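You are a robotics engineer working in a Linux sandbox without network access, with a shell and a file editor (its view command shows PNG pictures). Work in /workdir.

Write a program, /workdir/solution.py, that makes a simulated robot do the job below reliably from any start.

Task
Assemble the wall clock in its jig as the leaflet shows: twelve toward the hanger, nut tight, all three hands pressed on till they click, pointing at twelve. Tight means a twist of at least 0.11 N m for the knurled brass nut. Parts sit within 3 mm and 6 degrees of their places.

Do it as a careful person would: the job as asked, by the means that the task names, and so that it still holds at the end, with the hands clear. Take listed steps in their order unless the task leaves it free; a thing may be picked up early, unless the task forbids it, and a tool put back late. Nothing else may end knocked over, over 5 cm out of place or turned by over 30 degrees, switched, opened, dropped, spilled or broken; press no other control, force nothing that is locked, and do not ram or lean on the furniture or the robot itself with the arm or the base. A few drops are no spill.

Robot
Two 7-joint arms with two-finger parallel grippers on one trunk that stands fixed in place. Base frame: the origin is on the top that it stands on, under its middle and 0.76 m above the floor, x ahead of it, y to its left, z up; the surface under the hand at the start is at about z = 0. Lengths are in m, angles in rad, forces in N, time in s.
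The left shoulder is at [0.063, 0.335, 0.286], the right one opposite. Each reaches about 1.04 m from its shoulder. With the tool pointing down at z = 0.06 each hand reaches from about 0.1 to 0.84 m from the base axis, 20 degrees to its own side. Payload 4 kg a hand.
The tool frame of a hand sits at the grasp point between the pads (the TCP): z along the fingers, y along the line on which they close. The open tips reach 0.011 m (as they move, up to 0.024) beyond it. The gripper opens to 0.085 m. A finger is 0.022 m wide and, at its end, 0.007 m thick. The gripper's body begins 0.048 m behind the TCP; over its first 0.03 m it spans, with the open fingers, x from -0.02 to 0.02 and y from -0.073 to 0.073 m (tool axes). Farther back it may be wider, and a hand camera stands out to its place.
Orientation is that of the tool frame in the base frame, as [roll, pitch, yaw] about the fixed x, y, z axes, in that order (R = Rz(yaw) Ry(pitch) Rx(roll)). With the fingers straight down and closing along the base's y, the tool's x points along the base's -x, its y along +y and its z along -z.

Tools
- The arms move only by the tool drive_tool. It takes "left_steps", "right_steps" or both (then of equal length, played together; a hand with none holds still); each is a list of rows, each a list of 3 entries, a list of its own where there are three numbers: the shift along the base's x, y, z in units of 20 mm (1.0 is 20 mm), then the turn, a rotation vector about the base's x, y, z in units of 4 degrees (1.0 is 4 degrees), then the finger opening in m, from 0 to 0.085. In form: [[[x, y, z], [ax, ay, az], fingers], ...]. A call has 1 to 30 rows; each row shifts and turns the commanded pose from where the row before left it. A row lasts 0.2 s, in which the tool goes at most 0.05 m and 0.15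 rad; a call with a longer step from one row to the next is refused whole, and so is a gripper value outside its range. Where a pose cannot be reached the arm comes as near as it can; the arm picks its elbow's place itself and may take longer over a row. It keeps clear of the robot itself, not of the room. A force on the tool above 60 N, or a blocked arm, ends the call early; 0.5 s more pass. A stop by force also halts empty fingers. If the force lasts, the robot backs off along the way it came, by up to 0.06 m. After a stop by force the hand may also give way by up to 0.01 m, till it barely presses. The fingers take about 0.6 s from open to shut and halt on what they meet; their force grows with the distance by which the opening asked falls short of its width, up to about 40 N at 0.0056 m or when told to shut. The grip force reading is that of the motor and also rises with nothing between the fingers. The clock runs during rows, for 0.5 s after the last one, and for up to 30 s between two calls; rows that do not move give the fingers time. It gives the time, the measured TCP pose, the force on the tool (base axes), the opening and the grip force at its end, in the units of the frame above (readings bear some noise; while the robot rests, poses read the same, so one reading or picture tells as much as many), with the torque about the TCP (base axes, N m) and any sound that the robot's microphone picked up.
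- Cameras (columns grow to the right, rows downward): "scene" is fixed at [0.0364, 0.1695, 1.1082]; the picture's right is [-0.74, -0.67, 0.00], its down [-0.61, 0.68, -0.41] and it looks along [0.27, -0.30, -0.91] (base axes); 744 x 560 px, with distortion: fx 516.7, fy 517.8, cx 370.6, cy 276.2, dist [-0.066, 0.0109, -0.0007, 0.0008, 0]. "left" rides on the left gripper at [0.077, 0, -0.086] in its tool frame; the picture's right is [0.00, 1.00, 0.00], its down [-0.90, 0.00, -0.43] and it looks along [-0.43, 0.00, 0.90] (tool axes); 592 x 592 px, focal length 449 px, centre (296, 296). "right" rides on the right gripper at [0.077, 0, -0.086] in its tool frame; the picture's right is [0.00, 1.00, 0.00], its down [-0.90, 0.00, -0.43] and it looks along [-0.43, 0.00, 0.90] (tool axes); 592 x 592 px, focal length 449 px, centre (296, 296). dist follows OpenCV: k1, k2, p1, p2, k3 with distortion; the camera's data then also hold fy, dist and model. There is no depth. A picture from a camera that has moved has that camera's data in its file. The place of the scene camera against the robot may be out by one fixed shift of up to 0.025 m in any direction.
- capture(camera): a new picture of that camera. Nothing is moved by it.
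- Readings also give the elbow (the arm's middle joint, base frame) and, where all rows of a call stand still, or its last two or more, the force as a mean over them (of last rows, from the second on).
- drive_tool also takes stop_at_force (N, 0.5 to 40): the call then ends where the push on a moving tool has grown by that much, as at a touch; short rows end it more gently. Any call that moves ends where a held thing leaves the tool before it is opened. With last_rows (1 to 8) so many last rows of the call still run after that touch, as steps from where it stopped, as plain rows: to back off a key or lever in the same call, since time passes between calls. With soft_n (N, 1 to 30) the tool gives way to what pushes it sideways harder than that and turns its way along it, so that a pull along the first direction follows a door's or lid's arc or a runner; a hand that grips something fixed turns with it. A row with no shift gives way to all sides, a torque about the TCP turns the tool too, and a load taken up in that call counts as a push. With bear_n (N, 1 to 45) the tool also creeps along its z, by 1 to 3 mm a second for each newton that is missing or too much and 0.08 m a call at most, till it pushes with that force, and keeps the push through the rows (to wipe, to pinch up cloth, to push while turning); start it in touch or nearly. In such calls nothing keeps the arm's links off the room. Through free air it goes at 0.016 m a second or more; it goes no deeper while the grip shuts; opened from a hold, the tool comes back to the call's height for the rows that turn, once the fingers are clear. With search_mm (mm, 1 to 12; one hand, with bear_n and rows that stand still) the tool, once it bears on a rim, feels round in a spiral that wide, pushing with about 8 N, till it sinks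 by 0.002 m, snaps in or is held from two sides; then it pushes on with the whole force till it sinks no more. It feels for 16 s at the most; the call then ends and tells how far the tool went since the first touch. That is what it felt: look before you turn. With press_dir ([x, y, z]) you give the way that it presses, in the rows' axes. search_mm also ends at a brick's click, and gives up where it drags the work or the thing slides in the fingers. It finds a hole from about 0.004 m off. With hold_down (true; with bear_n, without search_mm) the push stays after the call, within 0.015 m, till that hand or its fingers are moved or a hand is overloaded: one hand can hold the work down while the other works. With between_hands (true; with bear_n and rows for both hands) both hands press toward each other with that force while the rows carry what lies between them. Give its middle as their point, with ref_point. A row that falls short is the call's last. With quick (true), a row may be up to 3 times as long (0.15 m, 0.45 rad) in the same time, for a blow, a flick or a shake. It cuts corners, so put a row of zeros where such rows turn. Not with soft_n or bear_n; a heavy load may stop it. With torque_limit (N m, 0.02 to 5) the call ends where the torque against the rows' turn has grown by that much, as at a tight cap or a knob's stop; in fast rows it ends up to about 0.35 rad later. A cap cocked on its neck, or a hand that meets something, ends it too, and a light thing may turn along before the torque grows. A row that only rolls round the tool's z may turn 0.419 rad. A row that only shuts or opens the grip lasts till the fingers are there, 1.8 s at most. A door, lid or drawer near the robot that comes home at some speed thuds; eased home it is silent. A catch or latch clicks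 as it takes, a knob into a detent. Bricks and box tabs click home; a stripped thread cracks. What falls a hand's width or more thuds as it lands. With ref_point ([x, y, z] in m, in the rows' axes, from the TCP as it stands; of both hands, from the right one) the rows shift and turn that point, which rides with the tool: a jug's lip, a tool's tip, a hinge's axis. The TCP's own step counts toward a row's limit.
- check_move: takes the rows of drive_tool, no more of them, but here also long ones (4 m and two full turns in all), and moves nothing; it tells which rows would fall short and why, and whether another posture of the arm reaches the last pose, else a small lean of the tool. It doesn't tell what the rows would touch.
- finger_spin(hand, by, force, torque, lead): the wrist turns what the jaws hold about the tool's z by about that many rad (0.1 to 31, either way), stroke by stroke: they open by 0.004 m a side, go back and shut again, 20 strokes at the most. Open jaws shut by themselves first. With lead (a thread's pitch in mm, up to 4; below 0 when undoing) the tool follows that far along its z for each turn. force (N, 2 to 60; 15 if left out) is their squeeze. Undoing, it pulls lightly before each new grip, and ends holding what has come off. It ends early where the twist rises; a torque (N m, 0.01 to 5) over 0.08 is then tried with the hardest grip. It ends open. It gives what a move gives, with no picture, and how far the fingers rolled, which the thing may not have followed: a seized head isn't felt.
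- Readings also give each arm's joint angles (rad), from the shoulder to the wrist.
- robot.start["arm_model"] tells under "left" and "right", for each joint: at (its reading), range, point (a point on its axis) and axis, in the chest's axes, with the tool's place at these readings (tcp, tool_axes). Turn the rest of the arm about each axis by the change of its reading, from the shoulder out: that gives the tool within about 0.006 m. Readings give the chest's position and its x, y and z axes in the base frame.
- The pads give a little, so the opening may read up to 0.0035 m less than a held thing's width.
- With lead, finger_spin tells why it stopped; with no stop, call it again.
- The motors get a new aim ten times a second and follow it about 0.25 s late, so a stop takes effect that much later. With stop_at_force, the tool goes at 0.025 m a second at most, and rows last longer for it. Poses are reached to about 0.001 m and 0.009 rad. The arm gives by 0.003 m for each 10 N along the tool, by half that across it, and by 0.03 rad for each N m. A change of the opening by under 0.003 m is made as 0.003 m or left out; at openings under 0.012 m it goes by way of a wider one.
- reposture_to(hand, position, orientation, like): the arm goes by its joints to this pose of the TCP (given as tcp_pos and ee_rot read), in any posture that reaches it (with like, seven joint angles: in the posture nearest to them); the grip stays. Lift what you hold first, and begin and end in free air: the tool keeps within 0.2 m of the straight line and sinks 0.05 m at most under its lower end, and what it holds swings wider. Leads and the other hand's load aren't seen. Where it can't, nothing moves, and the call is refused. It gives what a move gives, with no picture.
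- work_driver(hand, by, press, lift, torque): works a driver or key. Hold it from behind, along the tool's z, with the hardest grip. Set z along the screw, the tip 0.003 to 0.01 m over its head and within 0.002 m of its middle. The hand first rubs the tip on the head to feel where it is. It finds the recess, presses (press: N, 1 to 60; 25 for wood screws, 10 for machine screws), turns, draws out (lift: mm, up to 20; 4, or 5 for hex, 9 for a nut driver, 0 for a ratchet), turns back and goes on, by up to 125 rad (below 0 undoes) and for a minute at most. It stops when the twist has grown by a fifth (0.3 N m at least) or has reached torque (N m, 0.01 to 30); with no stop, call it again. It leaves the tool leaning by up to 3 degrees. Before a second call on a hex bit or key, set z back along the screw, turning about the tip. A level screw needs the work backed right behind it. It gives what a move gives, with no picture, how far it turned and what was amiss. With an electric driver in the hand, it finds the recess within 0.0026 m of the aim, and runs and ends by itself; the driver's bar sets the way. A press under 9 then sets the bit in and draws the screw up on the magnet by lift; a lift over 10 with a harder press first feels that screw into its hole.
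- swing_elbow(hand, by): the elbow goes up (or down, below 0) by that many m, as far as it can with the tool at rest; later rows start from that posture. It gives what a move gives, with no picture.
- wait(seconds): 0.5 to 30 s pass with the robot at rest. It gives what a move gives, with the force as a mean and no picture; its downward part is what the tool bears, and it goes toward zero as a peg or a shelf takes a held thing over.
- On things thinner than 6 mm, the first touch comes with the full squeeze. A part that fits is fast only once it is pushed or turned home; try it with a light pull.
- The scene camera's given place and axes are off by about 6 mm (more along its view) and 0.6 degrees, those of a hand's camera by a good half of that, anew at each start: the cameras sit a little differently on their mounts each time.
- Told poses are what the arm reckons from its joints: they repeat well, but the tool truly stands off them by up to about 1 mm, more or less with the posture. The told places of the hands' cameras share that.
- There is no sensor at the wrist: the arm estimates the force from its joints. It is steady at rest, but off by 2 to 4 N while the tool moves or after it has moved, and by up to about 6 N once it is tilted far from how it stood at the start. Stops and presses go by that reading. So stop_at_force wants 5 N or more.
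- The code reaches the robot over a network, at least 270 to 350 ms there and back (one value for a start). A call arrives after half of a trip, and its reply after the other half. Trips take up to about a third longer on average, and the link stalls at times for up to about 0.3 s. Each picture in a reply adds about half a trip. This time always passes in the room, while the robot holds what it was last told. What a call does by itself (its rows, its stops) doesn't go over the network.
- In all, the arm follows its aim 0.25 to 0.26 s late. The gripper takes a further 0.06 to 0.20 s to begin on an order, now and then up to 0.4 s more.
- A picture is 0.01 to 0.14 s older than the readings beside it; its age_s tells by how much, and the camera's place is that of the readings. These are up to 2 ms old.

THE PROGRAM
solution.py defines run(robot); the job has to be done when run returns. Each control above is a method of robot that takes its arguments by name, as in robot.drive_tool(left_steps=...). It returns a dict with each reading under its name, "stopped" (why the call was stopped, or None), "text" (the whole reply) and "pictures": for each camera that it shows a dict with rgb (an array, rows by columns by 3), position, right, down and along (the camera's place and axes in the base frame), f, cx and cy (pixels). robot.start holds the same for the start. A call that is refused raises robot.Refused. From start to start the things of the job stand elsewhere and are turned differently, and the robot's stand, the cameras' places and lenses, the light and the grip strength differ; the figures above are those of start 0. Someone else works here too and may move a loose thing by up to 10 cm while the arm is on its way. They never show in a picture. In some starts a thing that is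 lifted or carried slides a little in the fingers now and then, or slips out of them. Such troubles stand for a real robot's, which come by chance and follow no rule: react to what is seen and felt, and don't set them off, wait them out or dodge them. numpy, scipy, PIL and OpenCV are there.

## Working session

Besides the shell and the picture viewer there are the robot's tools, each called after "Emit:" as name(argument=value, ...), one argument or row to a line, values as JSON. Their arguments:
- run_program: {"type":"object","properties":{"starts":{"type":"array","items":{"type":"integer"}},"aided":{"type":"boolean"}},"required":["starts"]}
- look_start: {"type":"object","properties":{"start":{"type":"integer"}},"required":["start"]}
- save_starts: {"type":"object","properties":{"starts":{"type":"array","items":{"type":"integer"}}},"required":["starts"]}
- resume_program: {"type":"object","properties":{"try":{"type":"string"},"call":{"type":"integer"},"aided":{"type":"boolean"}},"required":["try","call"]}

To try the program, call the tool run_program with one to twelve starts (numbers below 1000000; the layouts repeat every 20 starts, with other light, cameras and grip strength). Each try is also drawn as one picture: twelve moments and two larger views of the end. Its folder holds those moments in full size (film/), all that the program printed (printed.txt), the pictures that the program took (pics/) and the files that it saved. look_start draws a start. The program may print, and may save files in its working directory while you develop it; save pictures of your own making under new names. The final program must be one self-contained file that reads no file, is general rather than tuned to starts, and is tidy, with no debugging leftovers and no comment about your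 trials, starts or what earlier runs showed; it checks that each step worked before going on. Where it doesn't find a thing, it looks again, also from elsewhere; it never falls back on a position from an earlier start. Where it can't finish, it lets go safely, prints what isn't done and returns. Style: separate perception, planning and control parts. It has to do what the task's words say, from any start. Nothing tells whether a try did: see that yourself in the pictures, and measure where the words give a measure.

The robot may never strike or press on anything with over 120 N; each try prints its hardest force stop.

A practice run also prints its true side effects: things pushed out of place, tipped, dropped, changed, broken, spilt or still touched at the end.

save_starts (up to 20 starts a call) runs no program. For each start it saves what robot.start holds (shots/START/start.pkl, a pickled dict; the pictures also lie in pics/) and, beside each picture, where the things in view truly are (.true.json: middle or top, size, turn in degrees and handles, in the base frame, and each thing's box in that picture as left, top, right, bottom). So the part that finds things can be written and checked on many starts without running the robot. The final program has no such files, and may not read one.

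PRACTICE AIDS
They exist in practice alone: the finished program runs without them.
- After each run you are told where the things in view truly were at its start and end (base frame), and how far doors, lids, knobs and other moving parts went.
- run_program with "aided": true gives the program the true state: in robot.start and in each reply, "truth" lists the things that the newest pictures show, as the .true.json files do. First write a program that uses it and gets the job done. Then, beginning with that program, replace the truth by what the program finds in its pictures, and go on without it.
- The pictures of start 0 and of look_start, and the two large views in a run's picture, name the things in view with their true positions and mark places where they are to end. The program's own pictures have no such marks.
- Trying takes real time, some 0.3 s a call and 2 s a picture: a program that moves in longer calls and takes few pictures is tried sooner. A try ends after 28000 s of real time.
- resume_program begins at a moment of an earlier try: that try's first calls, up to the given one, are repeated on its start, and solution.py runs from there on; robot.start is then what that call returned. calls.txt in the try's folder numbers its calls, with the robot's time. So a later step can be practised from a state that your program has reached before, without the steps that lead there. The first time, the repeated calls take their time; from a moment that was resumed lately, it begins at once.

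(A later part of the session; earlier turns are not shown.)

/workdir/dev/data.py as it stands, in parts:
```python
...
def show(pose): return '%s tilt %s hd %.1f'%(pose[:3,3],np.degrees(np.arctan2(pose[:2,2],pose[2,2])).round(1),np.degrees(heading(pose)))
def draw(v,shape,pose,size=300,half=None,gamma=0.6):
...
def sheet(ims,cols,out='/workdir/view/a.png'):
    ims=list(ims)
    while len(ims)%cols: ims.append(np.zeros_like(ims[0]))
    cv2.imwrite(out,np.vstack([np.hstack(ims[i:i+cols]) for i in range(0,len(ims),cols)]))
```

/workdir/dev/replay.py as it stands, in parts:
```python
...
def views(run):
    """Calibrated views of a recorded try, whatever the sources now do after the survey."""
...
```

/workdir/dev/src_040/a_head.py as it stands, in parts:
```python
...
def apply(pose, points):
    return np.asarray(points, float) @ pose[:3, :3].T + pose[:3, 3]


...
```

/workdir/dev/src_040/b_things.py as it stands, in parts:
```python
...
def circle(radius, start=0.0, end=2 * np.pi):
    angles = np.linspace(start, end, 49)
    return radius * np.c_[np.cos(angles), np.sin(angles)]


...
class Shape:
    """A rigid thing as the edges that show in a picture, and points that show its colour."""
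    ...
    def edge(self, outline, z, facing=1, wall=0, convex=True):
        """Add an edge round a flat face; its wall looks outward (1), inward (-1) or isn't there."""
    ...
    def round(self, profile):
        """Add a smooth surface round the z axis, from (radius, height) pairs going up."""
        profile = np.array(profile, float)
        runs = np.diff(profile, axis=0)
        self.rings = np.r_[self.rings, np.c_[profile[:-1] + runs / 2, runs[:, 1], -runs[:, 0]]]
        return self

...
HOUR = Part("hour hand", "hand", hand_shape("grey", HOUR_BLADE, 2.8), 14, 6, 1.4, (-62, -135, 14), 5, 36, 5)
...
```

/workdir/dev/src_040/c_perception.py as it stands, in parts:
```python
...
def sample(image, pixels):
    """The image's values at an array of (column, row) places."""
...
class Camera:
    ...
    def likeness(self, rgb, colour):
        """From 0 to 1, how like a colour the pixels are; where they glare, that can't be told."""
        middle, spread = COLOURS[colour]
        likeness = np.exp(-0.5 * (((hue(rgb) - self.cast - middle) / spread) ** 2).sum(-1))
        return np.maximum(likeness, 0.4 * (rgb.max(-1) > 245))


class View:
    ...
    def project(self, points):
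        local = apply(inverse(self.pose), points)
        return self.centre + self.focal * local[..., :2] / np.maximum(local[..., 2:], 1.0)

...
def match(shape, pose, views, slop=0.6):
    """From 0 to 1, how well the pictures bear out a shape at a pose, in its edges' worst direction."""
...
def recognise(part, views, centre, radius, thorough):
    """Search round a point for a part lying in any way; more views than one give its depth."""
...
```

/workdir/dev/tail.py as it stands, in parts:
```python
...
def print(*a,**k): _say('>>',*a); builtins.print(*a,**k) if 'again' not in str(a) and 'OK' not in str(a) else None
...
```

```bash
cd /workdir; cat src/d_planning.py
```

```text
# ======================================================================================
# Planning: where to look from, how to grip, which way to go
# ======================================================================================

HEADING_RANGE = (-25 * DEGREE, 215 * DEGREE)    # what the wrist reaches with the elbow at ease
DIAL_LEAD = 2.5 * DEGREE                        # the dial creeps back by about this as the nut is screwed on
CORNER_HOLD = np.array([8.5, 20 * DEGREE])      # offset and pitch that grip with the pads' corners, in a tight spot
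THIN_HOLD = np.array([9.5, 13 * DEGREE])        # the same for a thin ring that lies flat: level pads ride over it


def tool_pose(place, bearing, lean=(0.0, 0.0)):
    """The tool pointing down, turned by a bearing, then leant about the base's x and y."""
    return shift(*place) @ turn(*lean) @ turn(z=bearing) @ DOWN


def lean_of(axis):
    """The turn about x and y that brings the vertical onto an axis."""
    return unit(np.cross(UP, axis))[:2] * np.arccos(np.clip(axis[2], -1, 1))


def bearing_and_lean(tool):
    lean = lean_of(-tool[:3, 2])
    middle = np.mean(HEADING_RANGE)
    return middle + wrapped(heading(turn(*-lean) @ tool @ DOWN) - middle), lean


def within_reach(tool):
    wrist = apply(tool, WRIST)
    return (HEADING_RANGE[0] <= bearing_and_lean(tool)[0] <= HEADING_RANGE[1]
            and WRIST_REACH[0] < np.linalg.norm(wrist - SHOULDER) < WRIST_REACH[1]
            and np.linalg.norm((wrist - OTHER_SHOULDER)[:2]) > 135)


def drawn_within_reach(tool):
    """The tool moved toward the shoulder, at its height, till the arm needn't stretch for it."""
    while np.linalg.norm(apply(tool, WRIST) - SHOULDER) > WRIST_REACH[1]:
        tool = shift(*5 * unit(SHOULDER - tool[:3, 3])[:2]) @ tool
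    return tool


class Scene:
    """Where things are believed to be. A part that is held or lost has no pose."""

    def __init__(self, movement):
        self.board = movement
        self.movement = movement
        self.poses = {}
        self.last_seen = {}
        self.fastened = set()   # the nut once it is tight, and the hands that have clicked

    def lose(self, part, place):
        self.poses.pop(part, None)
        self.last_seen[part] = np.array(place)

    def seat(self, part):
        """Where a part is to be put; the hands point midway between the hanger and the dial's twelve."""
        creep_to_come = 0.0 if NUT in self.fastened else 0.4 if self.mounted(NUT) else 1.0
        angle = self.skew(DIAL) / 2 if part.kind == "hand" else DIAL_LEAD * creep_to_come
        return self.movement @ shift(z=part.seat) @ turn(z=angle)

    def move_all(self, change):
        self.board, self.movement = change @ self.board, change @ self.movement
        self.poses = {part: change @ pose for part, pose in self.poses.items()}

    def intrusion(self, tool):
        """The shift that keeps the hand and the wrist off the furniture beyond the board and off the trunk."""
        hull = apply(tool, HAND_HULL)
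        x, y, _ = apply(inverse(self.board), hull).T
        beyond = (x - np.where(y < -270, 140, 175)).max()
        return shift(x=-beyond if beyond > 0 else max(0.0, 80 - hull[:, 0].min()))

    def has_room_for(self, tool):
        return within_reach(tool) and self.intrusion(tool)[0, 3] == 0

    def on_shaft(self, pose):
        x, y, z = apply(inverse(self.movement), pose[:3, 3])
        return np.hypot(x, y) < 2.5 and z < SHAFT_TOP and tilt(pose) < 25 * DEGREE

    def on_dial(self, pose):
        x, y, z = apply(inverse(self.movement), pose[:3, 3])
        return self.mounted(DIAL) and np.hypot(x, y) < 70 and z > DIAL.seat

    def mounted(self, part):
        return part in self.poses and self.on_shaft(self.poses[part])

    def rise(self, part):
        """How far a part is above its seat."""
        return (self.poses[part] - self.movement)[2, 3] - part.seat

    def skew(self, part):
        """How far a part is turned from the hanger."""
        return wrapped(heading(self.poses[part]) - heading(self.movement))

    def twist(self, part):
        """How far a part is turned from its seat."""
        return 0.0 if part.kind == "ring" else wrapped(heading(self.poses[part]) - heading(self.seat(part)))

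    def stack_height(self):
        """How far up the shaft is covered, over the board."""
        return max([GASKET.seat] + [part.seat + self.rise(part) + (5 if part is DIAL else part.height)
                                    for part in PARTS if self.mounted(part)])

    def relief(self, without=None):
        return Relief(self, without)


class Relief:
    """A map of how high things stand on and round the board."""
    HALF = np.array([260, 460])

    def __init__(self, scene, without):
        self.to_board = inverse(scene.board)
        self.widened = {}
        self.heights = np.full(2 * self.HALF + 1, -BOARD_TOP, np.float32)
        x, y = np.indices(self.heights.shape) - self.HALF[:, None, None]
        blocks = [((0, 0), BOARD_HALF, 0), ((0, 0), (37, 37), 14), ((0, 0), (28, 28), 17), ((40, 0), (15, 9), 17)]
        posts = [((0, 0), 4, 36), ((0, 0), 2.6, 42), ((0, 0), 1.8, SHAFT_TOP)]
        for part in PARTS:
            posts += [(part.peg[:2], part.foot, part.peg[2]), (part.peg[:2], 2.5 if part.kind == "hand" else 4, 19)]
            if part.kind == "hand":
                blocks.append(((part.peg[0] + 25, part.peg[1]), (3, 8), 18.5))
        areas = [((abs(x - a) <= dx) & (abs(y - b) <= dy), top) for (a, b), (dx, dy), top in blocks]
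        areas += [(np.hypot(x - a, y - b) <= radius, top) for (a, b), radius, top in posts]
        for area, top in areas:
            self.heights[area] = np.maximum(self.heights[area], top)
        for part, pose in scene.poses.items():
            if part is not without:
                cells, tops = self.cells(apply(pose, part.shape.skin))
                np.maximum.at(self.heights, cells, tops)

    def cells(self, points):
        local = apply(self.to_board, points)
        return tuple(np.clip(np.rint(local[:, :2]).astype(int) + self.HALF, 0, 2 * self.HALF).T), local[:, 2]

    def overlap(self, points, margin):
        """How far the points have to rise to clear all that lies within a margin beside them."""
        if margin not in self.widened:
            disc = cv2.getStructuringElement(cv2.MORPH_ELLIPSE, (2 * margin + 1,) * 2)
            self.widened[margin] = cv2.dilate(self.heights, disc)
        cells, heights = self.cells(points)
        return float((self.widened[margin][cells] - heights).max())

    def floor(self, place):
        return place[2] + self.overlap(np.array([place]), 0)

    def sinkage(self, part, pose):
        """How deep a part at a pose would lie in what is under it; below zero it would float."""
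        skin = part.shape.skin
        return self.overlap(apply(pose, skin[np.hypot(*skin[:, :2].T) > 6]), 0)


def viewpoint(camera, target, height, bearing, slant):
    """The upright tool pose whose camera sees a target from a height, so far off the vertical."""
    tool = tool_pose((0, 0, 0), bearing)
    eye = target + apply(turn(z=bearing), (-height * np.tan(slant), 0, height))
    return shift(*(eye - apply(tool, camera.mount[:3, 3]))) @ tool


def search_areas(scene, part, spot, bearing):
    """The squares round a spot in which to look for a part: middles, at its likely height, and half widths."""
    relief, areas = scene.relief(without=part), []
    for x, y in [(0, 0)] if part is DIAL else itertools.product((-45, 45), (-90, 0, 90)):
        centre = apply(turn(z=bearing), (x, y, 0)) + spot
        centre[2] = BOARD_TOP + 10 if relief.floor(centre) > BOARD_TOP - 1 else 10
        areas.append((centre, 110 if part is DIAL else 50))
    if part is not DIAL and DIAL in scene.poses and np.linalg.norm(scene.poses[DIAL][:3, 3] - spot) < 170:
        areas.append((apply(scene.poses[DIAL], (0, 0, 8)), 70))
    return areas


def plan_route(start, goal, points, relief, margin, via=(), low=False):
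    """Tool poses, a short step apart, that take the given points over everything on the way.

    A low route stays just over what is under it, so that nothing carried can fall far.
    """
    states = [np.r_[tool[:3, 3], np.hstack(bearing_and_lean(tool))] for tool in (start, goal)]
    corners = np.array([states[0][:2], *via, states[1][:2]])
    along = np.r_[0, np.cumsum(np.linalg.norm(np.diff(corners, axis=0), axis=1) + 1e-6)]
    spacing = 1.7 * margin
    change = states[1] - states[0]
    count = int(np.ceil(max(along[-1] / spacing, np.linalg.norm(change[3:]) / 0.12, 1)))
    path = []
    for share in np.linspace(0, 1, count + 1):
        state = states[0] + share * change
        place = [np.interp(share * along[-1], along, corners[:, k]) for k in (0, 1)]
        path.append(tool_pose((*place, state[2]), state[3], state[4:]))
    straight = np.array([pose[2, 3] for pose in path])
    heights = straight + [relief.overlap(apply(pose, points), margin) + min(margin, 11) for pose in path]
    heights = np.maximum(heights, np.r_[straight[0], straight[1:-1] * (not low), straight[-1]])
    apart = np.abs(np.subtract.outer(range(count + 1), range(count + 1)))
    heights = (heights - spacing * np.maximum(apart - 1, 0)).max(1)
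    return [shift(z=z - pose[2, 3]) @ pose for pose, z in zip(path, heights)] + [goal]


def lane(scene, part, place):
    """Corners that lead a part from the pegs to the jig along the free strip between the pegs."""
    y = apply(inverse(scene.board), place)[1]
    if part is DIAL or y > -125:
        return []
    x = -22 if part.kind == "hand" else 20
    return list(apply(scene.board, [(x, y + 8, 0), (x, -112, 0)])[:, :2])


def turning_path(scene, tool, angle):
    """Tool poses that turn what the tool holds about the shaft."""
    angles = np.linspace(0, angle, int(abs(angle) / (2 * DEGREE)) + 2)[1:]
    return [scene.movement @ turn(z=a) @ inverse(scene.movement) @ tool for a in angles]


def nut_grip(scene, angle):
    """The tool round the nut, so far up and wound back that it turns it by an angle clear of the washer."""
    descent = max(min(angle / (2 * np.pi) * THREAD_PITCH, scene.rise(NUT)), 0)
    rise = NUT.bite + 1.5 + finger_reach(NUT.width) + descent
    return tool_pose(apply(scene.seat(NUT), (0, 0, rise)), (180 if angle > 0 else 20) * DEGREE)


def mounting_pose(scene, part, held):
    """The tool pose that puts a held part on its seat, or None if that grip doesn't allow it.

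    A ring may be turned in any way, and so may the dial if need be: it is straightened later.
    A ring that has begun to roll over between the pads would flip at the first touch.
    """
    seat = scene.seat(part)
    tool = seat @ inverse(held)
    bearing, lean = bearing_and_lean(tool)
    askew = np.linalg.norm(lean) > (15 if part.kind == "hand" else 33) * DEGREE
    insecure = {"hand": abs(held[0, 3]) > 11, "dial": False, "ring": abs(held[1, 2]) > np.sin(9 * DEGREE)}[part.kind]
    if askew or insecure:
        return None
    turned = [seat @ turn(z=way * DEGREE - bearing) @ inverse(held) for way in range(0, 181, 30)]
    tools = {"hand": [tool], "dial": [tool, *turned], "ring": turned}[part.kind]
    return next(filter(scene.has_room_for, tools), None)


@dataclass
class Grasp:
    tool: np.ndarray
    width: float            # of what lies between the pads
    spare: float            # how far the tool may stay higher and still grip
    cost: float
    site: np.ndarray        # the point of the part that comes between the pads
    by_faces: bool = False
    by_touch: bool = False  # the fingertips are to slide on what the part lies on
    opening: float = FULL_OPENING


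def rim_grasps(part, pose):
    """Grips across the dial's rim."""
    pitches = np.array([0, -15, 15, -30, 30]) * DEGREE
    for angle, flip, pitch in itertools.product(np.arange(0, 360, 15) * DEGREE, (0, np.pi), pitches):
        rim = pose @ turn(z=angle) @ shift(0, -RIM_RADIUS, part.bite + 11 * abs(pitch))
        tool = rim @ turn(z=flip) @ turn(y=pitch) @ DOWN @ shift(z=-finger_reach(part.width))
        cost = 2 * abs(wrapped(angle + flip)) + flip + 0.1 * (rim[2, 3] < pose[2, 3]) + 20 * abs(pitch)
        yield Grasp(tool, part.width, 3.0, cost, apply(turn(z=angle), (0, -RIM_RADIUS, 9)))


def pinch_grasps(part, pose):
    """Grips on a ring or a hand: across its wall or its blade or, where it stands on edge, by its faces."""
    axis, blade = pose[:3, 2] * np.sign(pose[2, 2]), pose[:3, 0]
    leans = [np.zeros(2)]
    if 8 * DEGREE < np.arccos(min(axis[2], 1)) < 50 * DEGREE:
        leans.append(unit(lean_of(axis)) * min(np.linalg.norm(lean_of(axis)), 30 * DEGREE))
    first, thin = heading(pose) if part.kind == "hand" else 0.0, part.height < 4
    sites = [(0, part.width)] + [(17, 5), (27, 5)] * (part.kind == "hand")
    for lean, k, (x, width) in itertools.product(leans, range(36), sites):
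        frame = tool_pose((0, 0, 0), first + k * 10 * DEGREE, lean)
        across = abs(frame[:3, 1] @ axis)
        by_faces = across > np.cos(35 * DEGREE)
        crossed = part.kind == "hand" and abs(frame[:3, 1] @ blade) > np.sin(12 * DEGREE)
        if crossed or not (by_faces or across < np.sin(18 * DEGREE)):
            continue
        site = np.array([x, 0, 5 if x else part.height / 2])
        holds = [(offset, 0.0) for offset in (0, 3.5, -3.5, 7, -7)]
        if by_faces:
            width, depth, spare = (2 if x else part.height), 1.0, 0.25 * width
        elif x:
            depth, spare = 3.0, 2.0
        else:
            depth, spare = part.height / 2 - part.bite, part.height - part.bite - 3
            holds += [side * (THIN_HOLD if thin else CORNER_HOLD) for side in (-1, 1)]
        for offset, pitch in holds:
            tool = (shift(*apply(pose, site)) @ frame @ shift(z=depth) @ turn(y=pitch)
                    @ shift(offset, 0, -finger_reach(width)))
            cost = (0.5 * abs(bearing_and_lean(frame)[0]) + 0.25 * abs(offset) + 10 * across * (not by_faces)
                    + 4 * np.linalg.norm(lean) + 0.2 * x)
            if pitch and thin:
                yield Grasp(tool, width, spare + 3.4, cost, site, by_touch=True)
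            else:
                yield Grasp(tool, width, spare, cost + 10 * abs(pitch), site, by_faces)


def gripped(grasp, pose):
    """The part's pose in the tool's frame once the pads have squared and centred it."""
    held = inverse(grasp.tool) @ pose
    site, axis = apply(held, grasp.site), held[:3, 2]
    squared = np.sign(axis[1]) * np.eye(3)[1] if grasp.by_faces else unit(axis * (1, 0, 1))
    held = turn(*unit(np.cross(axis, squared)) * np.arccos(min(axis @ squared, 1))) @ held
    return shift(*(site * (1, 0, 1) - apply(held, grasp.site))) @ held


def plan_grasp(scene, part, pose, failed=()):
    """The best grip that clears everything round a part and differs from those that failed."""
    relief = scene.relief(without=part)
    options = [g for g in (rim_grasps if part is DIAL else pinch_grasps)(part, pose) if scene.has_room_for(g.tool)]
    for grasp in options:
        held = gripped(grasp, pose)
        if mounting_pose(scene, part, held) is None:
            grasp.cost += 4 if plan_handover(part, held) else 8
        if grasp.by_touch and scene.on_dial(pose):  # the dial tips: both fingers are to be as far from its middle
            grasp.cost += 20 * abs(grasp.tool[:2, 1] @ unit((pose - scene.movement)[:2, 3]))
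        for other in failed:
            difference = np.linalg.norm(step_between(other, grasp.tool) * (1, 1, 0, 15, 15, 15))
            grasp.cost += 3 * (difference < 3) + (abs(other[:3, 1] @ grasp.tool[:3, 1]) > np.cos(5 * DEGREE))
    best = None
    for grasp in sorted(options, key=lambda g: g.cost):
        if best and best.cost <= grasp.cost:
            break
        for gap, margin, cost in [(7, 3, 0), (4, 2, 1), (2.5, 1, 3), (2, 0, 7)]:
            opening = max(grasp.width + 2 * gap, 13.0)
            sweep = (opening - grasp.width) / 2 - margin
            points = apply(grasp.tool @ shift(z=finger_reach(grasp.width) - finger_reach(opening)),
                           gripper_points(opening, sweep))
            rise = max(0.0, relief.overlap(points, margin) + 0.2)
            cost += grasp.cost + 0.5 * rise
            if rise <= grasp.spare and (best is None or cost < best.cost):
                best = replace(grasp, tool=shift(z=rise) @ grasp.tool, spare=grasp.spare - rise,
                               cost=cost, opening=opening)
    return best


def drag_ways(relief, part, pose):
    """The shifts that slide a part over what it lies on, those that leave most room round it first."""
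    body, ways = apply(pose, part.shape.skin[::3]), []
    body[:, 2] += np.clip(relief.overlap(body, 0), 0, 3)
    hub = apply(pose, (0, 0, part.height / 2))
    for direction in at_height(circle(1)[:-1:3], 0):
        allowed = max(relief.overlap(body, 0), 0)
        for length in range(3, 52, 3):
            climb, end = relief.overlap(body + length * direction, 0), hub + length * direction
            if climb > allowed + 1 or relief.floor(end) < min(relief.floor(hub), hub[2]) - 25:
                break
            allowed = min(allowed, max(climb, 0))
            if length % 12 == 0 and climb <= 1:
                low = np.array([(*end[:2], relief.floor(end) + 2)])
                room = sum(relief.overlap(low, margin) < 0 for margin in range(8, 33, 4))
                ways.append((0.03 * length - room, length * direction))
    return [way for _, way in sorted(ways, key=lambda entry: entry[0])]


def plan_drag(scene, part, pose):
    """Where the shut fingers are to press on a part, and the shift that drags it into the open; or None."""
    relief, whole = scene.relief(without=part), scene.relief()
    fingers, presses = gripper_points(0), []
    sites = apply(pose, part.shape.core[::max(1, len(part.shape.core) // 12)])
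    for site, bearing, offset in itertools.product(sites, np.arange(0, 180, 30) * DEGREE, (0, -8, 8)):
        tool = tool_pose(site, bearing) @ shift(offset, 0, -finger_reach(0))
        tool = shift(z=whole.overlap(apply(tool, fingers), 0)) @ tool
        clearance = -relief.overlap(apply(tool, fingers), 2)
        if clearance > 0.9 and scene.has_room_for(tool):
            presses.append((0.05 * np.linalg.norm((tool - pose)[:2, 3]) - min(clearance, 4), tool))
    presses.sort(key=lambda entry: entry[0])
    for way in drag_ways(relief, part, pose):
        for _, tool in presses:
            if all(relief.overlap(apply(tool, fingers) + share * way, 2) < -0.5 for share in np.linspace(0.1, 1, 10)):
                return tool, way
    return None


def plan_set_down(scene, part, held, tool, opening):
    """The tool pose that lays a held part on a free spot, so that it settles flat and straight."""
    def awkwardness(frame):
        lying = frame @ held
        askew = 0 if part.kind == "ring" else abs(wrapped(heading(lying) - heading(scene.board)))
        slope = {"ring": min(tilt(lying), np.pi - tilt(lying)), "dial": tilt(lying),
                 "hand": abs(np.arcsin(np.clip(lying[2, 0], -1, 1)))}[part.kind]
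        bearing, lean = bearing_and_lean(frame)
        roomy = scene.has_room_for(shift(*apply(scene.board, (0, -100, 30))) @ frame)
        return 4 * max(slope - 35 * DEGREE, 0) + askew + 0.2 * abs(bearing) + np.linalg.norm(lean) + 100 * (not roomy)

    leans = np.r_[[(0, 0)], circle(15 * DEGREE)[:-1:4], circle(30 * DEGREE)[:-1:4]]
    bearings = np.arange(-20, 211, 10) * DEGREE
    frame = min((tool_pose((0, 0, 0), b, lean) for b in bearings for lean in leans), key=awkwardness)
    load = apply(frame @ held, part.shape.skin[::5])
    points = np.r_[apply(frame, gripper_points(opening)), load]
    relief = scene.relief()

    def resting(spot):
        place = apply(scene.board, (*spot, 0)) - load.mean(0) * (1, 1, 0)
        return shift(*place) @ shift(z=relief.overlap(points + place, 2)) @ frame

    def unfitness(pose):
        crowding = sum(relief.overlap(points + pose[:3, 3], margin) > 1 for margin in (8, 14, 20))
        fall = abs(pose[2, 3] + load[:, 2].min() - BOARD_TOP)
        return 10 * fall + 100 * crowding + 0.2 * np.linalg.norm(pose[:2, 3] - tool[:2, 3])

    poses = map(resting, itertools.product(range(-50, 51, 5), range(-260, 261, 10)))
    return min(filter(scene.has_room_for, poses), key=unfitness, default=None)


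@dataclass
class Handover:
    """How a clock hand is turned over: the helper takes its blade, rolls it, and gives it back."""
    offer: np.ndarray       # the working tool as it offers the hand
    helping: np.ndarray     # the helping tool on the blade, at the middle of its wrist's range
    rolls: tuple            # of that tool about its z, before and after
    upright: np.ndarray     # the hand's pose after that
    retake: np.ndarray      # the working tool as it takes the hub again


def plan_handover(part, held):
    """For a clock hand that is held rolled over, by its hub, with the blade away from the camera; else None."""
    angle = np.arctan2(-held[2, 1], -held[2, 2])
    if part.kind != "hand" or held[0, 0] > -np.cos(15 * DEGREE) or abs(held[0, 3]) > 11 or abs(angle) < 40 * DEGREE:
        return None
    blade = shift(318, 25, 135) @ turn(z=-100 * DEGREE) @ turn(y=-45 * DEGREE)
    helping = blade @ shift(19 + max(held[0, 3], 0) + finger_reach(0)) @ turn(y=-np.pi / 2) @ turn(z=np.pi)
    if angle > 150 * DEGREE:    # rolling so far the other way swings the helper's elbow toward the wall
        angle -= 2 * np.pi
    last = np.copysign(np.pi / 2, angle)
    offered, upright = (blade @ turn(x=roll) @ shift(z=-BLADE_HEIGHT) for roll in (angle, 0))
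    retake = upright @ shift(z=finger_reach(part.width) - 4) @ DOWN
    return Handover(offered @ inverse(held), helping, (last - angle, last), upright, retake)
```

```bash
cd /workdir; cat src/e_control.py; cat dev/tail.py dev/hooks.py dev/x_drop.py dev/x_share.py
```

```text
# ======================================================================================
# Control: the arms
# ======================================================================================

class Setback(Exception):
    """A step went wrong, and the part has to be looked for again."""


def read_pose(reply, side):
    pose = shift(*1000 * np.array(reply[side + "_tcp_pos"]))
    pose[:3, :3] = Rotation.from_euler("xyz", reply[side + "_ee_rot"]).as_matrix()
    return pose


class Arm:
    """One arm with its gripper."""

    def __init__(self, robot, side):
        self.robot, self.side = robot, side
        self.reply = robot.start
        self.opening = FULL_OPENING
        self.aim = read_pose(self.reply, side)  # the pose last commanded
        self.sounds = []                        # those heard that have not been attended to
        self.settled = False                    # at rest in free air after a move long enough to be followed

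    @property
    def pose(self):
        return read_pose(self.reply, self.side)

    @property
    def width(self):
        return 1000 * self.reply[self.side + "_width"]

    def reposture(self, pose, joints):
        """Go to a pose by the joints, in the posture nearest to the given one."""
        angles = Rotation.from_matrix(pose[:3, :3]).as_euler("xyz")
        self.reply = self.robot.reposture_to(hand=self.side, position=(pose[:3, 3] / 1000).tolist(),
                                             orientation=angles.tolist(), like=[float(q) for q in joints])
        self.aim, self.settled = self.pose, False

    def drive(self, steps, **options):
        """Play steps as rows; returns why the robot stopped early, or None."""
        for first in range(0, len(steps), 30):
            batch = steps[first:first + 30]
            rows = [[(s[:3] / 20).tolist(), (s[3:] / (4 * DEGREE)).tolist(), self.opening / 1000] for s in batch]
            self.reply = self.robot.drive_tool(**{self.side + "_steps": rows}, **options)
            self.sounds += re.findall("snap|click|pop", self.reply.get("heard") or "")
            for step in batch:
                self.aim = nudged(self.aim, step)
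            if self.reply["stopped"]:
                return self.reply["stopped"]
        return None

    def steps_through(self, path, stride):
        steps = []
        for start, end in zip([self.aim, *path], path):
            step = step_between(start, end)
            count = int(np.ceil(max(np.linalg.norm(step[:3]) / stride, np.linalg.norm(step[3:]) / 0.14) - 0.01))
            steps += [step / max(count, 1)] * count
        return steps or [np.zeros(6)]

    def follow(self, path, stride):
        """Go through poses in free air, by so many mm a row at most."""
        steps = self.steps_through(path, stride)
        stopped = self.drive(steps)
        miss = step_between(self.aim, self.pose)
        if stopped or np.linalg.norm(miss[:3]) > 5 or np.linalg.norm(miss[3:]) > 0.05:
            self.aim = self.pose
            raise Setback(stopped or "the arm fell short")
        self.settled = np.linalg.norm(steps[-1][:3]) > 2

    def feel(self, goal, force, stride=3.0):
        """Go straight toward a pose till something is touched; returns how far short of it the tool is."""
        way = unit(goal[:3, 3] - self.aim[:3, 3])
        stopped = self.drive(self.steps_through([goal], stride), stop_at_force=force)
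        short = (goal[:3, 3] - self.pose[:3, 3]) @ way
        self.settled = False
        if stopped:
            self.aim = shift(*-short * way) @ goal
        return short

    def grip(self, opening):
        self.opening = float(np.clip(opening, 0, FULL_OPENING))
        self.drive([np.zeros(6)] * 2)
        if 0 < self.opening < 12:
            self.opening = self.width


class WorkingArm(Arm):
    """The left arm. Its poses are reckoned from the hand camera's told place, the steadier reading."""
    HOME = tool_pose((250, 80, 320), 0)
    HOME_JOINTS = (0.8, 0.2, 0, 1.6, 0, 1.3, 2.3)

    def __init__(self, robot):
        super().__init__(robot, "left")
        self.datum = 0.0        # added to heights so that they agree with the board's top as felt
        self.offsets = []       # from the tool's own reading to the one by the camera

    @property
    def pose(self):
        offset = np.mean(self.offsets, axis=0) if self.offsets else np.zeros(3)
        return shift(*offset) @ shift(z=self.datum) @ super().pose

    @property
    def at_ease(self):
        """Whether the joints are still about as at home, with the elbow up and the wrist not wound round."""
        joints = self.reply["left_joint angles"]
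        winding = joints[6] + bearing_and_lean(self.pose)[0] - self.HOME_JOINTS[6]
        return joints[1] > 0 and abs(joints[2]) < 0.7 and abs(winding) < 1.5

    def set_datum(self, change):
        self.datum += change
        self.aim = shift(z=change) @ self.aim

    def photograph(self, camera, dial):
        picture = self.robot.capture(camera="left")["pictures"]["left"]
        told = shift(*1000 * np.array(picture["position"]))
        told[:3, :3] = Rotation.from_matrix(np.c_[picture["right"], picture["down"], picture["along"]]).as_matrix()
        tool = told @ inverse(CAMERA_MOUNT)
        if self.settled or not self.offsets:
            self.offsets.append(tool[:3, 3] - read_pose(self.reply, "left")[:3, 3])
            gain = 0.3 if len(self.offsets) > 1 else 1.0
            self.aim = nudged(self.aim, gain * step_between(self.aim, shift(z=self.datum) @ tool))
            self.settled = False
        return View(picture, shift(z=self.datum) @ tool, self.width, camera, dial)

    def go_home(self):
        """Go straight up clear of the work, and from there by the joints to the home posture."""
        if self.aim[2, 3] < 230:
            self.drive(self.steps_through([shift(z=230 - self.aim[2, 3]) @ self.aim], 30))
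        self.reposture(self.HOME, self.HOME_JOINTS)

    def ease(self):
        if not self.at_ease:
            self.go_home()

    def wipe(self, way, force):
        """Go along a surface, pressing on it."""
        self.drive(self.steps_through([shift(*way) @ self.aim], 3), bear_n=force)
        self.aim, self.settled = self.pose, False

    def screw(self, angle, pitch, torque):
        """Turn what is between the jaws; returns whether it resisted.

        Short turns and undoing take the hardest grip. A short turn that needs a second stroke has been
        resisted too, though the fingers slid before the twist rose to the torque.
        """
        force = 60 if angle < 1 else 15
        self.reply = self.robot.finger_spin(hand="left", by=angle, force=force, lead=pitch, torque=torque)
        self.aim, self.opening, self.settled = self.pose, self.width, False
        return "twist" in (self.reply["stopped"] or "") or 0 < angle < 1 and self.reply["strokes"] > 1


class HelpingArm(Arm):
    """The right arm, which waits out of the way unless a clock hand has to be turned over."""
    DRAWN_IN = np.array([0.1, -0.15, 0, 1.6, 0, 1.95, -0.5])    # joint angles; clear of the furniture
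    REACHING = np.array([0.45, 0.3, 0.15, 2.45, -1.55, 0.75, -0.55])

    def __init__(self, robot):
        super().__init__(robot, "right")
        self.stowed_joints = joints = np.array(robot.start["right_joint angles"])
        joints[1:6] = 0.1 * np.sign(joints[1]), joints[0] - 0.12, 1.0, 0.0, 1.55

    def pose_at(self, joints):
        start = self.robot.start
        model = start["arm_model"][self.side]
        pose = shift(*1000 * np.array(model["tcp"]))
        pose[:3, :3] = np.array(model["tool_axes"]).T
        for axis, point, change in reversed(list(zip(model["axis"], model["point"], joints - model["at"]))):
            pivot = shift(*1000 * np.array(point))
            pose = pivot @ turn(*change * np.array(axis)) @ inverse(pivot) @ pose
        chest = shift(*1000 * np.array(start["chest position"]))
        chest[:3, :3] = np.array(start["chest axes"]).T
        return chest @ pose

    def take_posture(self, joints):
        self.reposture(self.pose_at(joints), joints)

    def reach(self, pose, roll):
        """Go to a pose, rolled about its z. This is by the joints, as rows would swing the elbow outward."""
        self.reposture(pose @ turn(z=roll), self.REACHING - np.r_[np.zeros(6), roll])

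    def roll(self, angle):
        if self.drive([np.r_[0, 0, 0, self.aim[:3, 2] * angle / 10]] * 10):
            raise Setback("the other hand was stopped")

    def stow(self):
        self.take_posture(self.stowed_joints)




# ---------------------------------------------------------------- development logging
import pickle, time, traceback
np.set_printoptions(precision=1, suppress=True, linewidth=250)
_TN={'gasket':'rubber gasket','dial':'berry clock dial','washer':'steel washer','nut':'knurled brass nut','hour hand':'hour hand','minute hand':'minute hand','second hand':'second hand'}
_HUB={'hour hand':17.5,'minute hand':28,'second hand':28.5}
_LIMIT=[1700,700]; _LOG=[]; _TRUTH={}; _CTX={'clock':0,'pics':0}
def _show(p): return '%s t%s h%.1f'%(p[:3,3],np.degrees(np.arctan2(p[:2,2],p[2,2])).round(),np.degrees(heading(p)))
import builtins; _DBG=open('dbg.txt','w')
def _say(*a): builtins.print('[%d c%d p%d]'%(_CTX['clock'],len(_LOG),_CTX['pics']),*a,file=_DBG,flush=True)
def print(*a,**k): _say('>>',*a); builtins.print(*a,**k) if 'again' not in str(a) and 'OK' not in str(a) else None
class _Spy:
    def __init__(s,r): s._r=r; s.start=r.start; s.Refused=r.Refused
    def __getattr__(s,n):
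        def f(**kw):
            if _CTX['clock']>_LIMIT[0] or time.process_time()>_LIMIT[1]: raise RuntimeError('out of time')
            r=getattr(s._r,n)(**kw); keep={k:v for k,v in r.items() if k!='pictures'}
            keep['pictures']={k:dict(v,rgb=cv2.imencode('.png',v['rgb'])[1]) for k,v in (r.get('pictures') or {}).items()}
            _CTX['pics']+=len(keep['pictures']); _CTX['clock']=r.get('clock',_CTX['clock']); _LOG.append((n,kw,keep))
            for t in r.get('truth') or []: _TRUTH[t['name']]=t
            if n=='reposture_to' and len(_LOG)>2: _say('  home',kw['hand'])
            if n!='capture':
                ex=[l for l in r['text'].split('\n') if not l.startswith(('left_','right_','chest','clock','left joints','right joints','stopped','head pan'))]
                if n=='finger_spin' and not r['stopped'] and kw['by']>12: pass
                elif ex or (r['stopped'] and 'as much as was asked' not in r['stopped']): _say('  !!',n,r['stopped'],ex,r['left_tcp_pos'],r['left_width'],np.round(r['left_joint angles'],1) if n=='finger_spin' else '')
            return r
        return f
def _wrap(owner,name,fn):
    old=getattr(owner,name) if owner is not None else globals()[name]
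    def new(*a,**k):
        r=old(*a,**k)
        try: fn(r,*a,**k)
        except Exception: traceback.print_exc()
        return r
    setattr(owner,name,new) if owner is not None else globals().__setitem__(name,new)
def _tr(part):
    t=_TRUTH.get(_TN[part.name])
    if not t or 'foot_top_z' not in t: return ''
    a=np.radians(t['yaw']+90); a+=np.pi*(t['tilt']>90); c=np.array(t['centre'][:2])*1000-_HUB.get(part.name,0)*np.array([np.cos(a),np.sin(a)])
    return ' TRUE %s z%.0f h%.0f t%s'%(c,t['foot_top_z'][0]*1000,np.degrees(wrapped(a)),t['tilt'])
_wrap(Lookout,'survey',lambda r,s:_say('survey mov',_show(s.scene.movement),'board h%.2f'%np.degrees(heading(s.scene.board)),'datum %.2f'%s.arm.datum,'mount',(s.camera.mount-CAMERA_MOUNT)[:3,3],'off',np.mean(s.arm.offsets,0),'cast',s.camera.cast*100))
_wrap(None,'calibrate',lambda r,*a:r[1]>0.1 and _say('calib %.3f'%r[1]))
_wrap(Lookout,'measure_shaft',lambda r,s:(_say('shaft %.2f %.2f'%tuple(s.scene.movement[:2,3])),s.scene.mounted(DIAL) and abs(s.scene.skew(DIAL)-_CTX.get('skew',9))>0.015 and (_CTX.update(skew=s.scene.skew(DIAL)),_say(' dial skew %.1f'%np.degrees(_CTX['skew']),_tr(DIAL)))))
_wrap(None,'plan_drag',lambda r,*a:_say(' drag',r and (r[0][:3,3],round(np.degrees(bearing_and_lean(r[0])[0])),r[1])))
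_wrap(Lookout,'confirm',lambda r,s,p,pose,v:_say(' confirm',p.name,len(v),_show(r.pose)+' %.2f'%r.score,_tr(p)) if (r.score<0.45 or s.scene.on_shaft(r.pose) or len(v)>2) else None)
_wrap(Lookout,'inspect',lambda r,s,p,pl:_say(' inspect',p.name,_show(r[0].pose),'%.2f'%r[0].score,_tr(p)))
_wrap(Lookout,'check_held',lambda r,s,p,h:np.linalg.norm(step_between(h,r)*[1,1,1,20,20,20])>0.8 and _say(' held',p.name,step_between(h,r)[:3],np.degrees(step_between(h,r)[3:]),_tr(p)))
_wrap(None,'plan_grasp',lambda r,sc,p,*a:(not r or r.cost>0.5) and _say(' grasp',p.name,r and (r.tool[:3,3],np.degrees(np.hstack(bearing_and_lean(r.tool))),'cost %.1f open %.0f spare %.1f'%(r.cost,r.opening,r.spare),r.site,r.by_faces)))
_wrap(Arm,'feel',lambda r,s,g,f,*a:r>1 and _say('  feel',f,'short %.1f'%r,'F',s.reply['left_force']))
_wrap(None,'plan_set_down',lambda r,sc,p,h,*a:r is not None and _say(' set down',_show(r@h),np.degrees(np.hstack(bearing_and_lean(r)))))
_run=run
def run(robot):
    try: _run(_Spy(robot))
    except Exception: traceback.print_exc(file=__import__('sys').stdout)
    _say('end cpu %.0f'%time.process_time())
    pickle.dump((dict(robot.start,pictures={}),_LOG),open('log.pkl','wb'))

_DROPPED=set(); _carry=Assembler.carry
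def _dropping(s,goal,via=()):
    part=s.load.part
    rng=np.random.default_rng(int(abs(s.arm.robot.start['left_tcp_pos'][0])*1e5+s.eyes.camera.cast[1]*0)+PARTS.index(part)+_SEED)
    if part in _DROPPED or rng.random()>_SHARE.get(part.name,1): _DROPPED.add(part); return _carry(s,goal,via)
    _DROPPED.add(part)
    route=plan_route(s.arm.aim,goal,s.load.points(),s.scene.relief(),7,via,True); k=max(1,int(len(route)*rng.uniform(0.1,0.92)))
    steps=s.arm.steps_through(route[:k+2],12); w=s.arm.opening
    row=lambda st,o:[(st[:3]/20).tolist(),(st[3:]/(4*DEGREE)).tolist(),o/1000]
    rows=[row(st,w) for st in steps[:-2]]+[row(st,s.load.width+14) for st in steps[-2:]]
    for i in range(0,len(rows),30): s.arm.reply=s.arm.robot.drive_tool(left_steps=rows[i:i+30])
    s.arm.aim=s.arm.pose; s.arm.grip(0); s.eyes.look(); _say('DROP',part.name,'%d/%d'%(k,len(route)),'from',(s.arm.pose@s.load.held)[:3,3],_tr(part))
    s.require_hold()
Assembler.carry=_dropping
_SEED=0; _SHARE={}
_SEED=7; _SHARE={'gasket':0.3,'dial':0.0,'washer':1.0,'nut':0.2,'hour hand':0.15,'minute hand':0.15,'second hand':0.15}
```

```bash
cd /workdir; grep -n "" runs/043_start833/dbg.txt | sed -n 20,90p | cut -c1-230; cat /tmp/mkheld.log; ls dev/held
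```

```text
20:[208 c109 p36] >> washer: it left the fingers; trying again
21:[220 c115 p37]   home left
22:[241 c123 p41]  inspect washer [ 327.2 -139.3   39.8] t[-0.  1.] h-134.9 0.75  TRUE [ 326. -138.] z40 h-2 t0
23:[241 c123 p41]  grasp washer (array([ 331.1, -139.2,   65.2]), array([  0.,   0., -13.]), 'cost 4.0 open 36 spare 2.1', array([0., 0., 1.]), False)
24:[248 c125 p42]  confirm washer 4 [ 327.1 -139.2   40.8] t[1. 1.] h-135.0 0.75  TRUE [ 326. -138.] z40 h-2 t0
25:[252 c128 p42]   feel 5 short 1.1 F [-1.4, 2.3, 1.3]
26:[281 c143 p46] shaft 305.88 28.72
27:[281 c143 p46]  confirm washer 2 [306.2  28.3  65.4] t[-1.  2.] h-135.5 0.49  TRUE [305.  29.] z65 h-2 t0
28:[286 c145 p47]  confirm nut 1 [ 358.6 -233.2   49.5] t[-0. -0.] h0.2 0.44  TRUE [ 357. -232.] z50 h0 t0
29:[301 c155 p50] DROP nut 4/27 from [ 326.1 -200.2   46.7]  TRUE [ 325. -213.] z40 h0 t0
30:[301 c155 p50] >> nut: it left the fingers; trying again
31:[330 c168 p55]  inspect nut [ 326.8 -214.2   40. ] t[ 0. -3.] h-89.9 0.57  TRUE [ 325. -213.] z40 h0 t0
32:[338 c170 p56]  confirm nut 4 [ 326.8 -214.4   40. ] t[ 0. -1.] h-89.9 0.58  TRUE [ 325. -213.] z40 h0 t0
33:[356 c178 p58]   feel 5 short 4.5 F [-0.4, -0.1, 0.0]
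34:[369 c185 p60] shaft 305.68 29.65
35:[369 c185 p60]  confirm nut 2 [305.7  29.6  72.4] t[1. 1.] h-89.9 0.52  TRUE [305.  30.] z73 h0 t0
36:[437 c193 p60]   home left
37:[502 c200 p60]   home left
38:[533 c203 p60]   !! finger_spin None ['fingers rolled: 4.904', 'strokes: 3'] [0.3055, 0.0302, 0.0941] 0.0309 [ 0.6  0.5 -0.3  2.   0.3  0.7  0.6]
39:[543 c210 p62] shaft 305.82 29.19
40:[543 c210 p62]  dial skew 0.8  TRUE [305.  30.] z60 h1 t0
41:[543 c210 p62]  confirm nut 2 [305.8  29.2  67.8] t[ 0. -0.] h1.1 0.48  TRUE [305.  30.] z68 h79 t0
42:[549 c212 p62]   home left
43:[558 c216 p64] shaft 305.90 28.98
44:[558 c216 p64]  confirm nut 2 [305.9  28.9  67.9] t[0. 0.] h1.2 0.48  TRUE [305.  30.] z68 h79 t0
45:[611 c220 p64]   !! finger_spin the twist at the wrist rose to the torque asked for ['fingers rolled: 7.871', 'strokes: 5'] [0.3057, 0.0311, 0.0941] 0.0309 [ 0.7  0.5 -0.3  2.   0.2  0.7  0.6]
46:[635 c226 p64]   !! finger_spin the twist at the wrist rose to the torque asked for ['fingers rolled: 0.175', 'strokes: 2'] [0.3064, 0.0297, 0.0954] 0.0309 [ 0.9  0.5  0.   2.  -0.   0.6 -0.5]
47:[657 c232 p64]   !! finger_spin the twist at the wrist rose to the torque asked for ['fingers rolled: 0.175', 'strokes: 2'] [0.3055, 0.0303, 0.0952] 0.0309 [ 0.9  0.5 -0.   2.   0.   0.6 -0.5]
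48:[669 c239 p66] shaft 305.93 29.12
49:[669 c239 p66]  dial skew 2.3  TRUE [305.  30.] z60 h2 t0
50:[669 c239 p66]  confirm nut 2 [305.9  28.9  66.4] t[1. 1.] h0.9 0.36  TRUE [305.  30.] z67 h-20 t0
51:[675 c241 p66]   home left
52:[695 c253 p70] DROP hour hand 9/17 from [294.8 -26.3  80.2]  TRUE [292.5 -66. ] z40 h53 t180
53:[695 c253 p70] >> hour hand: it left the fingers; trying again
54:[740 c268 p76]  inspect hour hand [293.6 -66.9  45.8] t[180. 178.] h52.8 0.24  TRUE [292.5 -66. ] z40 h53 t180
55:[807 c279 p81]  inspect hour hand [303.2  88.3  63.2] t[ 24. -12.] h4.2 0.14  TRUE [292.5 -66. ] z40 h53 t180
56:[914 c298 p90]  inspect hour hand [334.9  93.5  49.5] t[22. 54.] h-178.5 0.18  TRUE [292.5 -66. ] z40 h53 t180
57:[962 c305 p92]   home left
58:[998 c315 p97]  inspect hour hand [ 552.5 -318.6  -11.3] t[140.  93.] h-3.9 0.24  TRUE [292.5 -66. ] z40 h53 t180
59:[1059 c322 p99]   home left
60:[1075 c325 p100]   !! drive_tool None ["left hand out of reach, approached as far as the arm can: row 9 (row 9: the arm would meet the robot's body; short by 0.023 m and 0.0 rad)"] [0.2151, 0.3304, 0.2242] 0.0853 
61:[1075 c325 p100] >> hour hand: the arm fell short; trying again
62:[1086 c328 p100]   home left
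63:[1125 c340 p106]  inspect hour hand [293.7 -67.   45.8] t[179. 179.] h53.2 0.25  TRUE [292.5 -66. ] z40 h53 t180
64:[1196 c351 p111]  inspect hour hand [302.4  88.1  61.6] t[32. -2.] h20.2 0.14  TRUE [292.5 -66. ] z40 h53 t180
65:[1276 c364 p117]  inspect hour hand [303.2  88.2  62.2] t[24. -7.] h20.3 0.14  TRUE [292.5 -66. ] z40 h53 t180
66:[1359 c377 p122]   home left
67:[1412 c387 p126]   home left
68:[1428 c390 p127]   !! drive_tool None ["left hand out of reach, approached as far as the arm can: row 9 (row 9: the arm would meet the robot's body; short by 0.021 m and 0.0 rad)"] [0.2143, 0.3301, 0.2243] 0.0853 
69:[1428 c390 p127] >> hour hand: the arm fell short; trying again
70:[1439 c393 p127]   home left
71:[1466 c403 p132]  inspect hour hand [302.3  88.5  61.6] t[36. -9.] h19.9 0.15  TRUE [292.5 -66. ] z40 h53 t180
72:[1512 c412 p136]  inspect hour hand [293.7 -66.9  45.8] t[180. 178.] h52.9 0.26  TRUE [292.5 -66. ] z40 h53 t180
73:[1563 c421 p140]  inspect hour hand [248.6  25.7  65.6] t[ 172. -175.] h-84.7 0.11  TRUE [292.5 -66. ] z40 h53 t180
74:[1613 c430 p144]  inspect hour hand [301.7  88.2  61.4] t[42. -1.] h20.3 0.15  TRUE [292.5 -66. ] z40 h53 t180
75:[1641 c432 p144]   home left
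76:[1644 c434 p145] end cpu 709
```

```bash
cd /workdir/dev; cat data.py | head -60; cat > t34.py <<'E'
from replay import *
A,get=views('043_start833')
vs=[get(k) for k in (74,75,76)]
f=recognise(HOUR,vs,np.array([300,-50,45.]),45,True)
print(show(f.pose),f.score,[round(match(HOUR.shape,f.pose,[v]),2) for v in vs])
for v in vs:
    core=apply(f.pose,HOUR.shape.core); print(v.camera.likeness(sample(v.rgb,v.project(core)),'grey').mean())
sheet([draw(v,HOUR.shape,f.pose,330,80) for v in vs]+[draw(v,Shape().edge(circle(0.1),0),f.pose,330,80) for v in vs],3)
E
python t34.py
```

```text
import sys,pickle,glob,numpy as np,cv2,types
sys.path.insert(0,'/workdir/dev')
def build(parts=None):
    return ''.join(open(f).read() for f in sorted(glob.glob('/workdir/src/*.py')))
S=types.ModuleType('S'); sys.modules['S']=S; exec(compile(build(),'sol','exec'),S.__dict__)
globals().update({k:v for k,v in S.__dict__.items() if not k.startswith('__')})
np.set_printoptions(precision=2,suppress=True,linewidth=250)
import cal_test
np.set_printoptions(precision=1,suppress=True,linewidth=250)
TN={'gasket':'rubber gasket','dial':'berry clock dial','washer':'steel washer','nut':'knurled brass nut','hour hand':'hour hand','minute hand':'minute hand','second hand':'second hand'}
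HUB={'hour hand':17.5,'minute hand':28,'second hand':28.5}
def truth_pose(truth,part):
    t=truth.get(TN[part.name])
    if t is None: return None
    a=np.radians(t['yaw']+90); c=np.array(t['centre'][:2])*1000-HUB.get(part.name,0)*np.array([np.cos(a),np.sin(a)])
    return shift(*c,t['foot_top_z'][0]*1000)@turn(z=a)
class Old:
    def __init__(s,run):
        s.L,b=cal_test.load('/workdir/runs/'+run); x=cal_test.calib(s.L,'camb',verbose=False); x[:3]*=1000
        s.cam=Camera(); s.cam.mount=CAMERA_MOUNT@shift(*x[:3])@turn(*x[3:]); s.c={}; s.x=x
        s.B=np.array(s.L[0]['truth']['clock movement']['centre'][:2])*1000-[13,0]
    def rec(s,n): return s.L[n] if isinstance(n,int) else next(d for d in s.L if d['name'][3:]==n)
    def __getitem__(s,n):
        d=s.rec(n)
        if d['name'] not in s.c:
            C=d['camb'].copy(); C[:3,3]*=1000
            v=View(dict(d['pic'],rgb=cv2.imread(d['file'])[:,:,::-1]),C@inverse(CAMERA_MOUNT),d['w']*1000,s.cam); v.truth=d['truth']; v.name=d['name']; s.c[d['name']]=v
        return s.c[d['name']]
def show(pose): return '%s tilt %s hd %.1f'%(pose[:3,3],np.degrees(np.arctan2(pose[:2,2],pose[2,2])).round(1),np.degrees(heading(pose)))
def draw(v,shape,pose,size=300,half=None,gamma=0.6):
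    pts,px,n,w,_=v.trace(shape,pose)
    if len(px)==0: return np.zeros((size,size,3),np.uint8)
    c=(px.min(0)+px.max(0))/2; half=half or (px.max(0)-px.min(0)).max()/2+10; k=size/2/half
    im=cv2.warpAffine((255*(v.rgb[:,:,::-1]/255)**gamma).astype(np.uint8),np.array([[-k,0,size/2+k*c[0]],[0,-k,size/2+k*c[1]]]),(size,size),flags=cv2.INTER_CUBIC)
    st=v.edge_strength(px,n,np.array([-.6,0,.6])).max(1)
    for p,s in zip(px,st): cv2.circle(im,tuple(np.rint((size/2-k*(p-c))*16).astype(int)),14,(0,255,0) if s>0.35 else (255,0,255),-1,cv2.LINE_AA,4)
    cv2.putText(im,getattr(v,'name',''),(2,12),0,0.4,(0,255,255),1)
    return im
def sheet(ims,cols,out='/workdir/view/a.png'):
    ims=list(ims)
    while len(ims)%cols: ims.append(np.zeros_like(ims[0]))
    cv2.imwrite(out,np.vstack([np.hstack(ims[i:i+cols]) for i in range(0,len(ims),cols)]))
[293.6 -66.9  45.8] tilt [179.6 177.9] hd 52.9 0.30421699641258076 [np.float64(0.34), np.float64(0.32), np.float64(0.26)]
0.784385139170909
0.635125587447908
0.6464975812316436sol:425: RuntimeWarning: invalid value encountered in scalar divide
```

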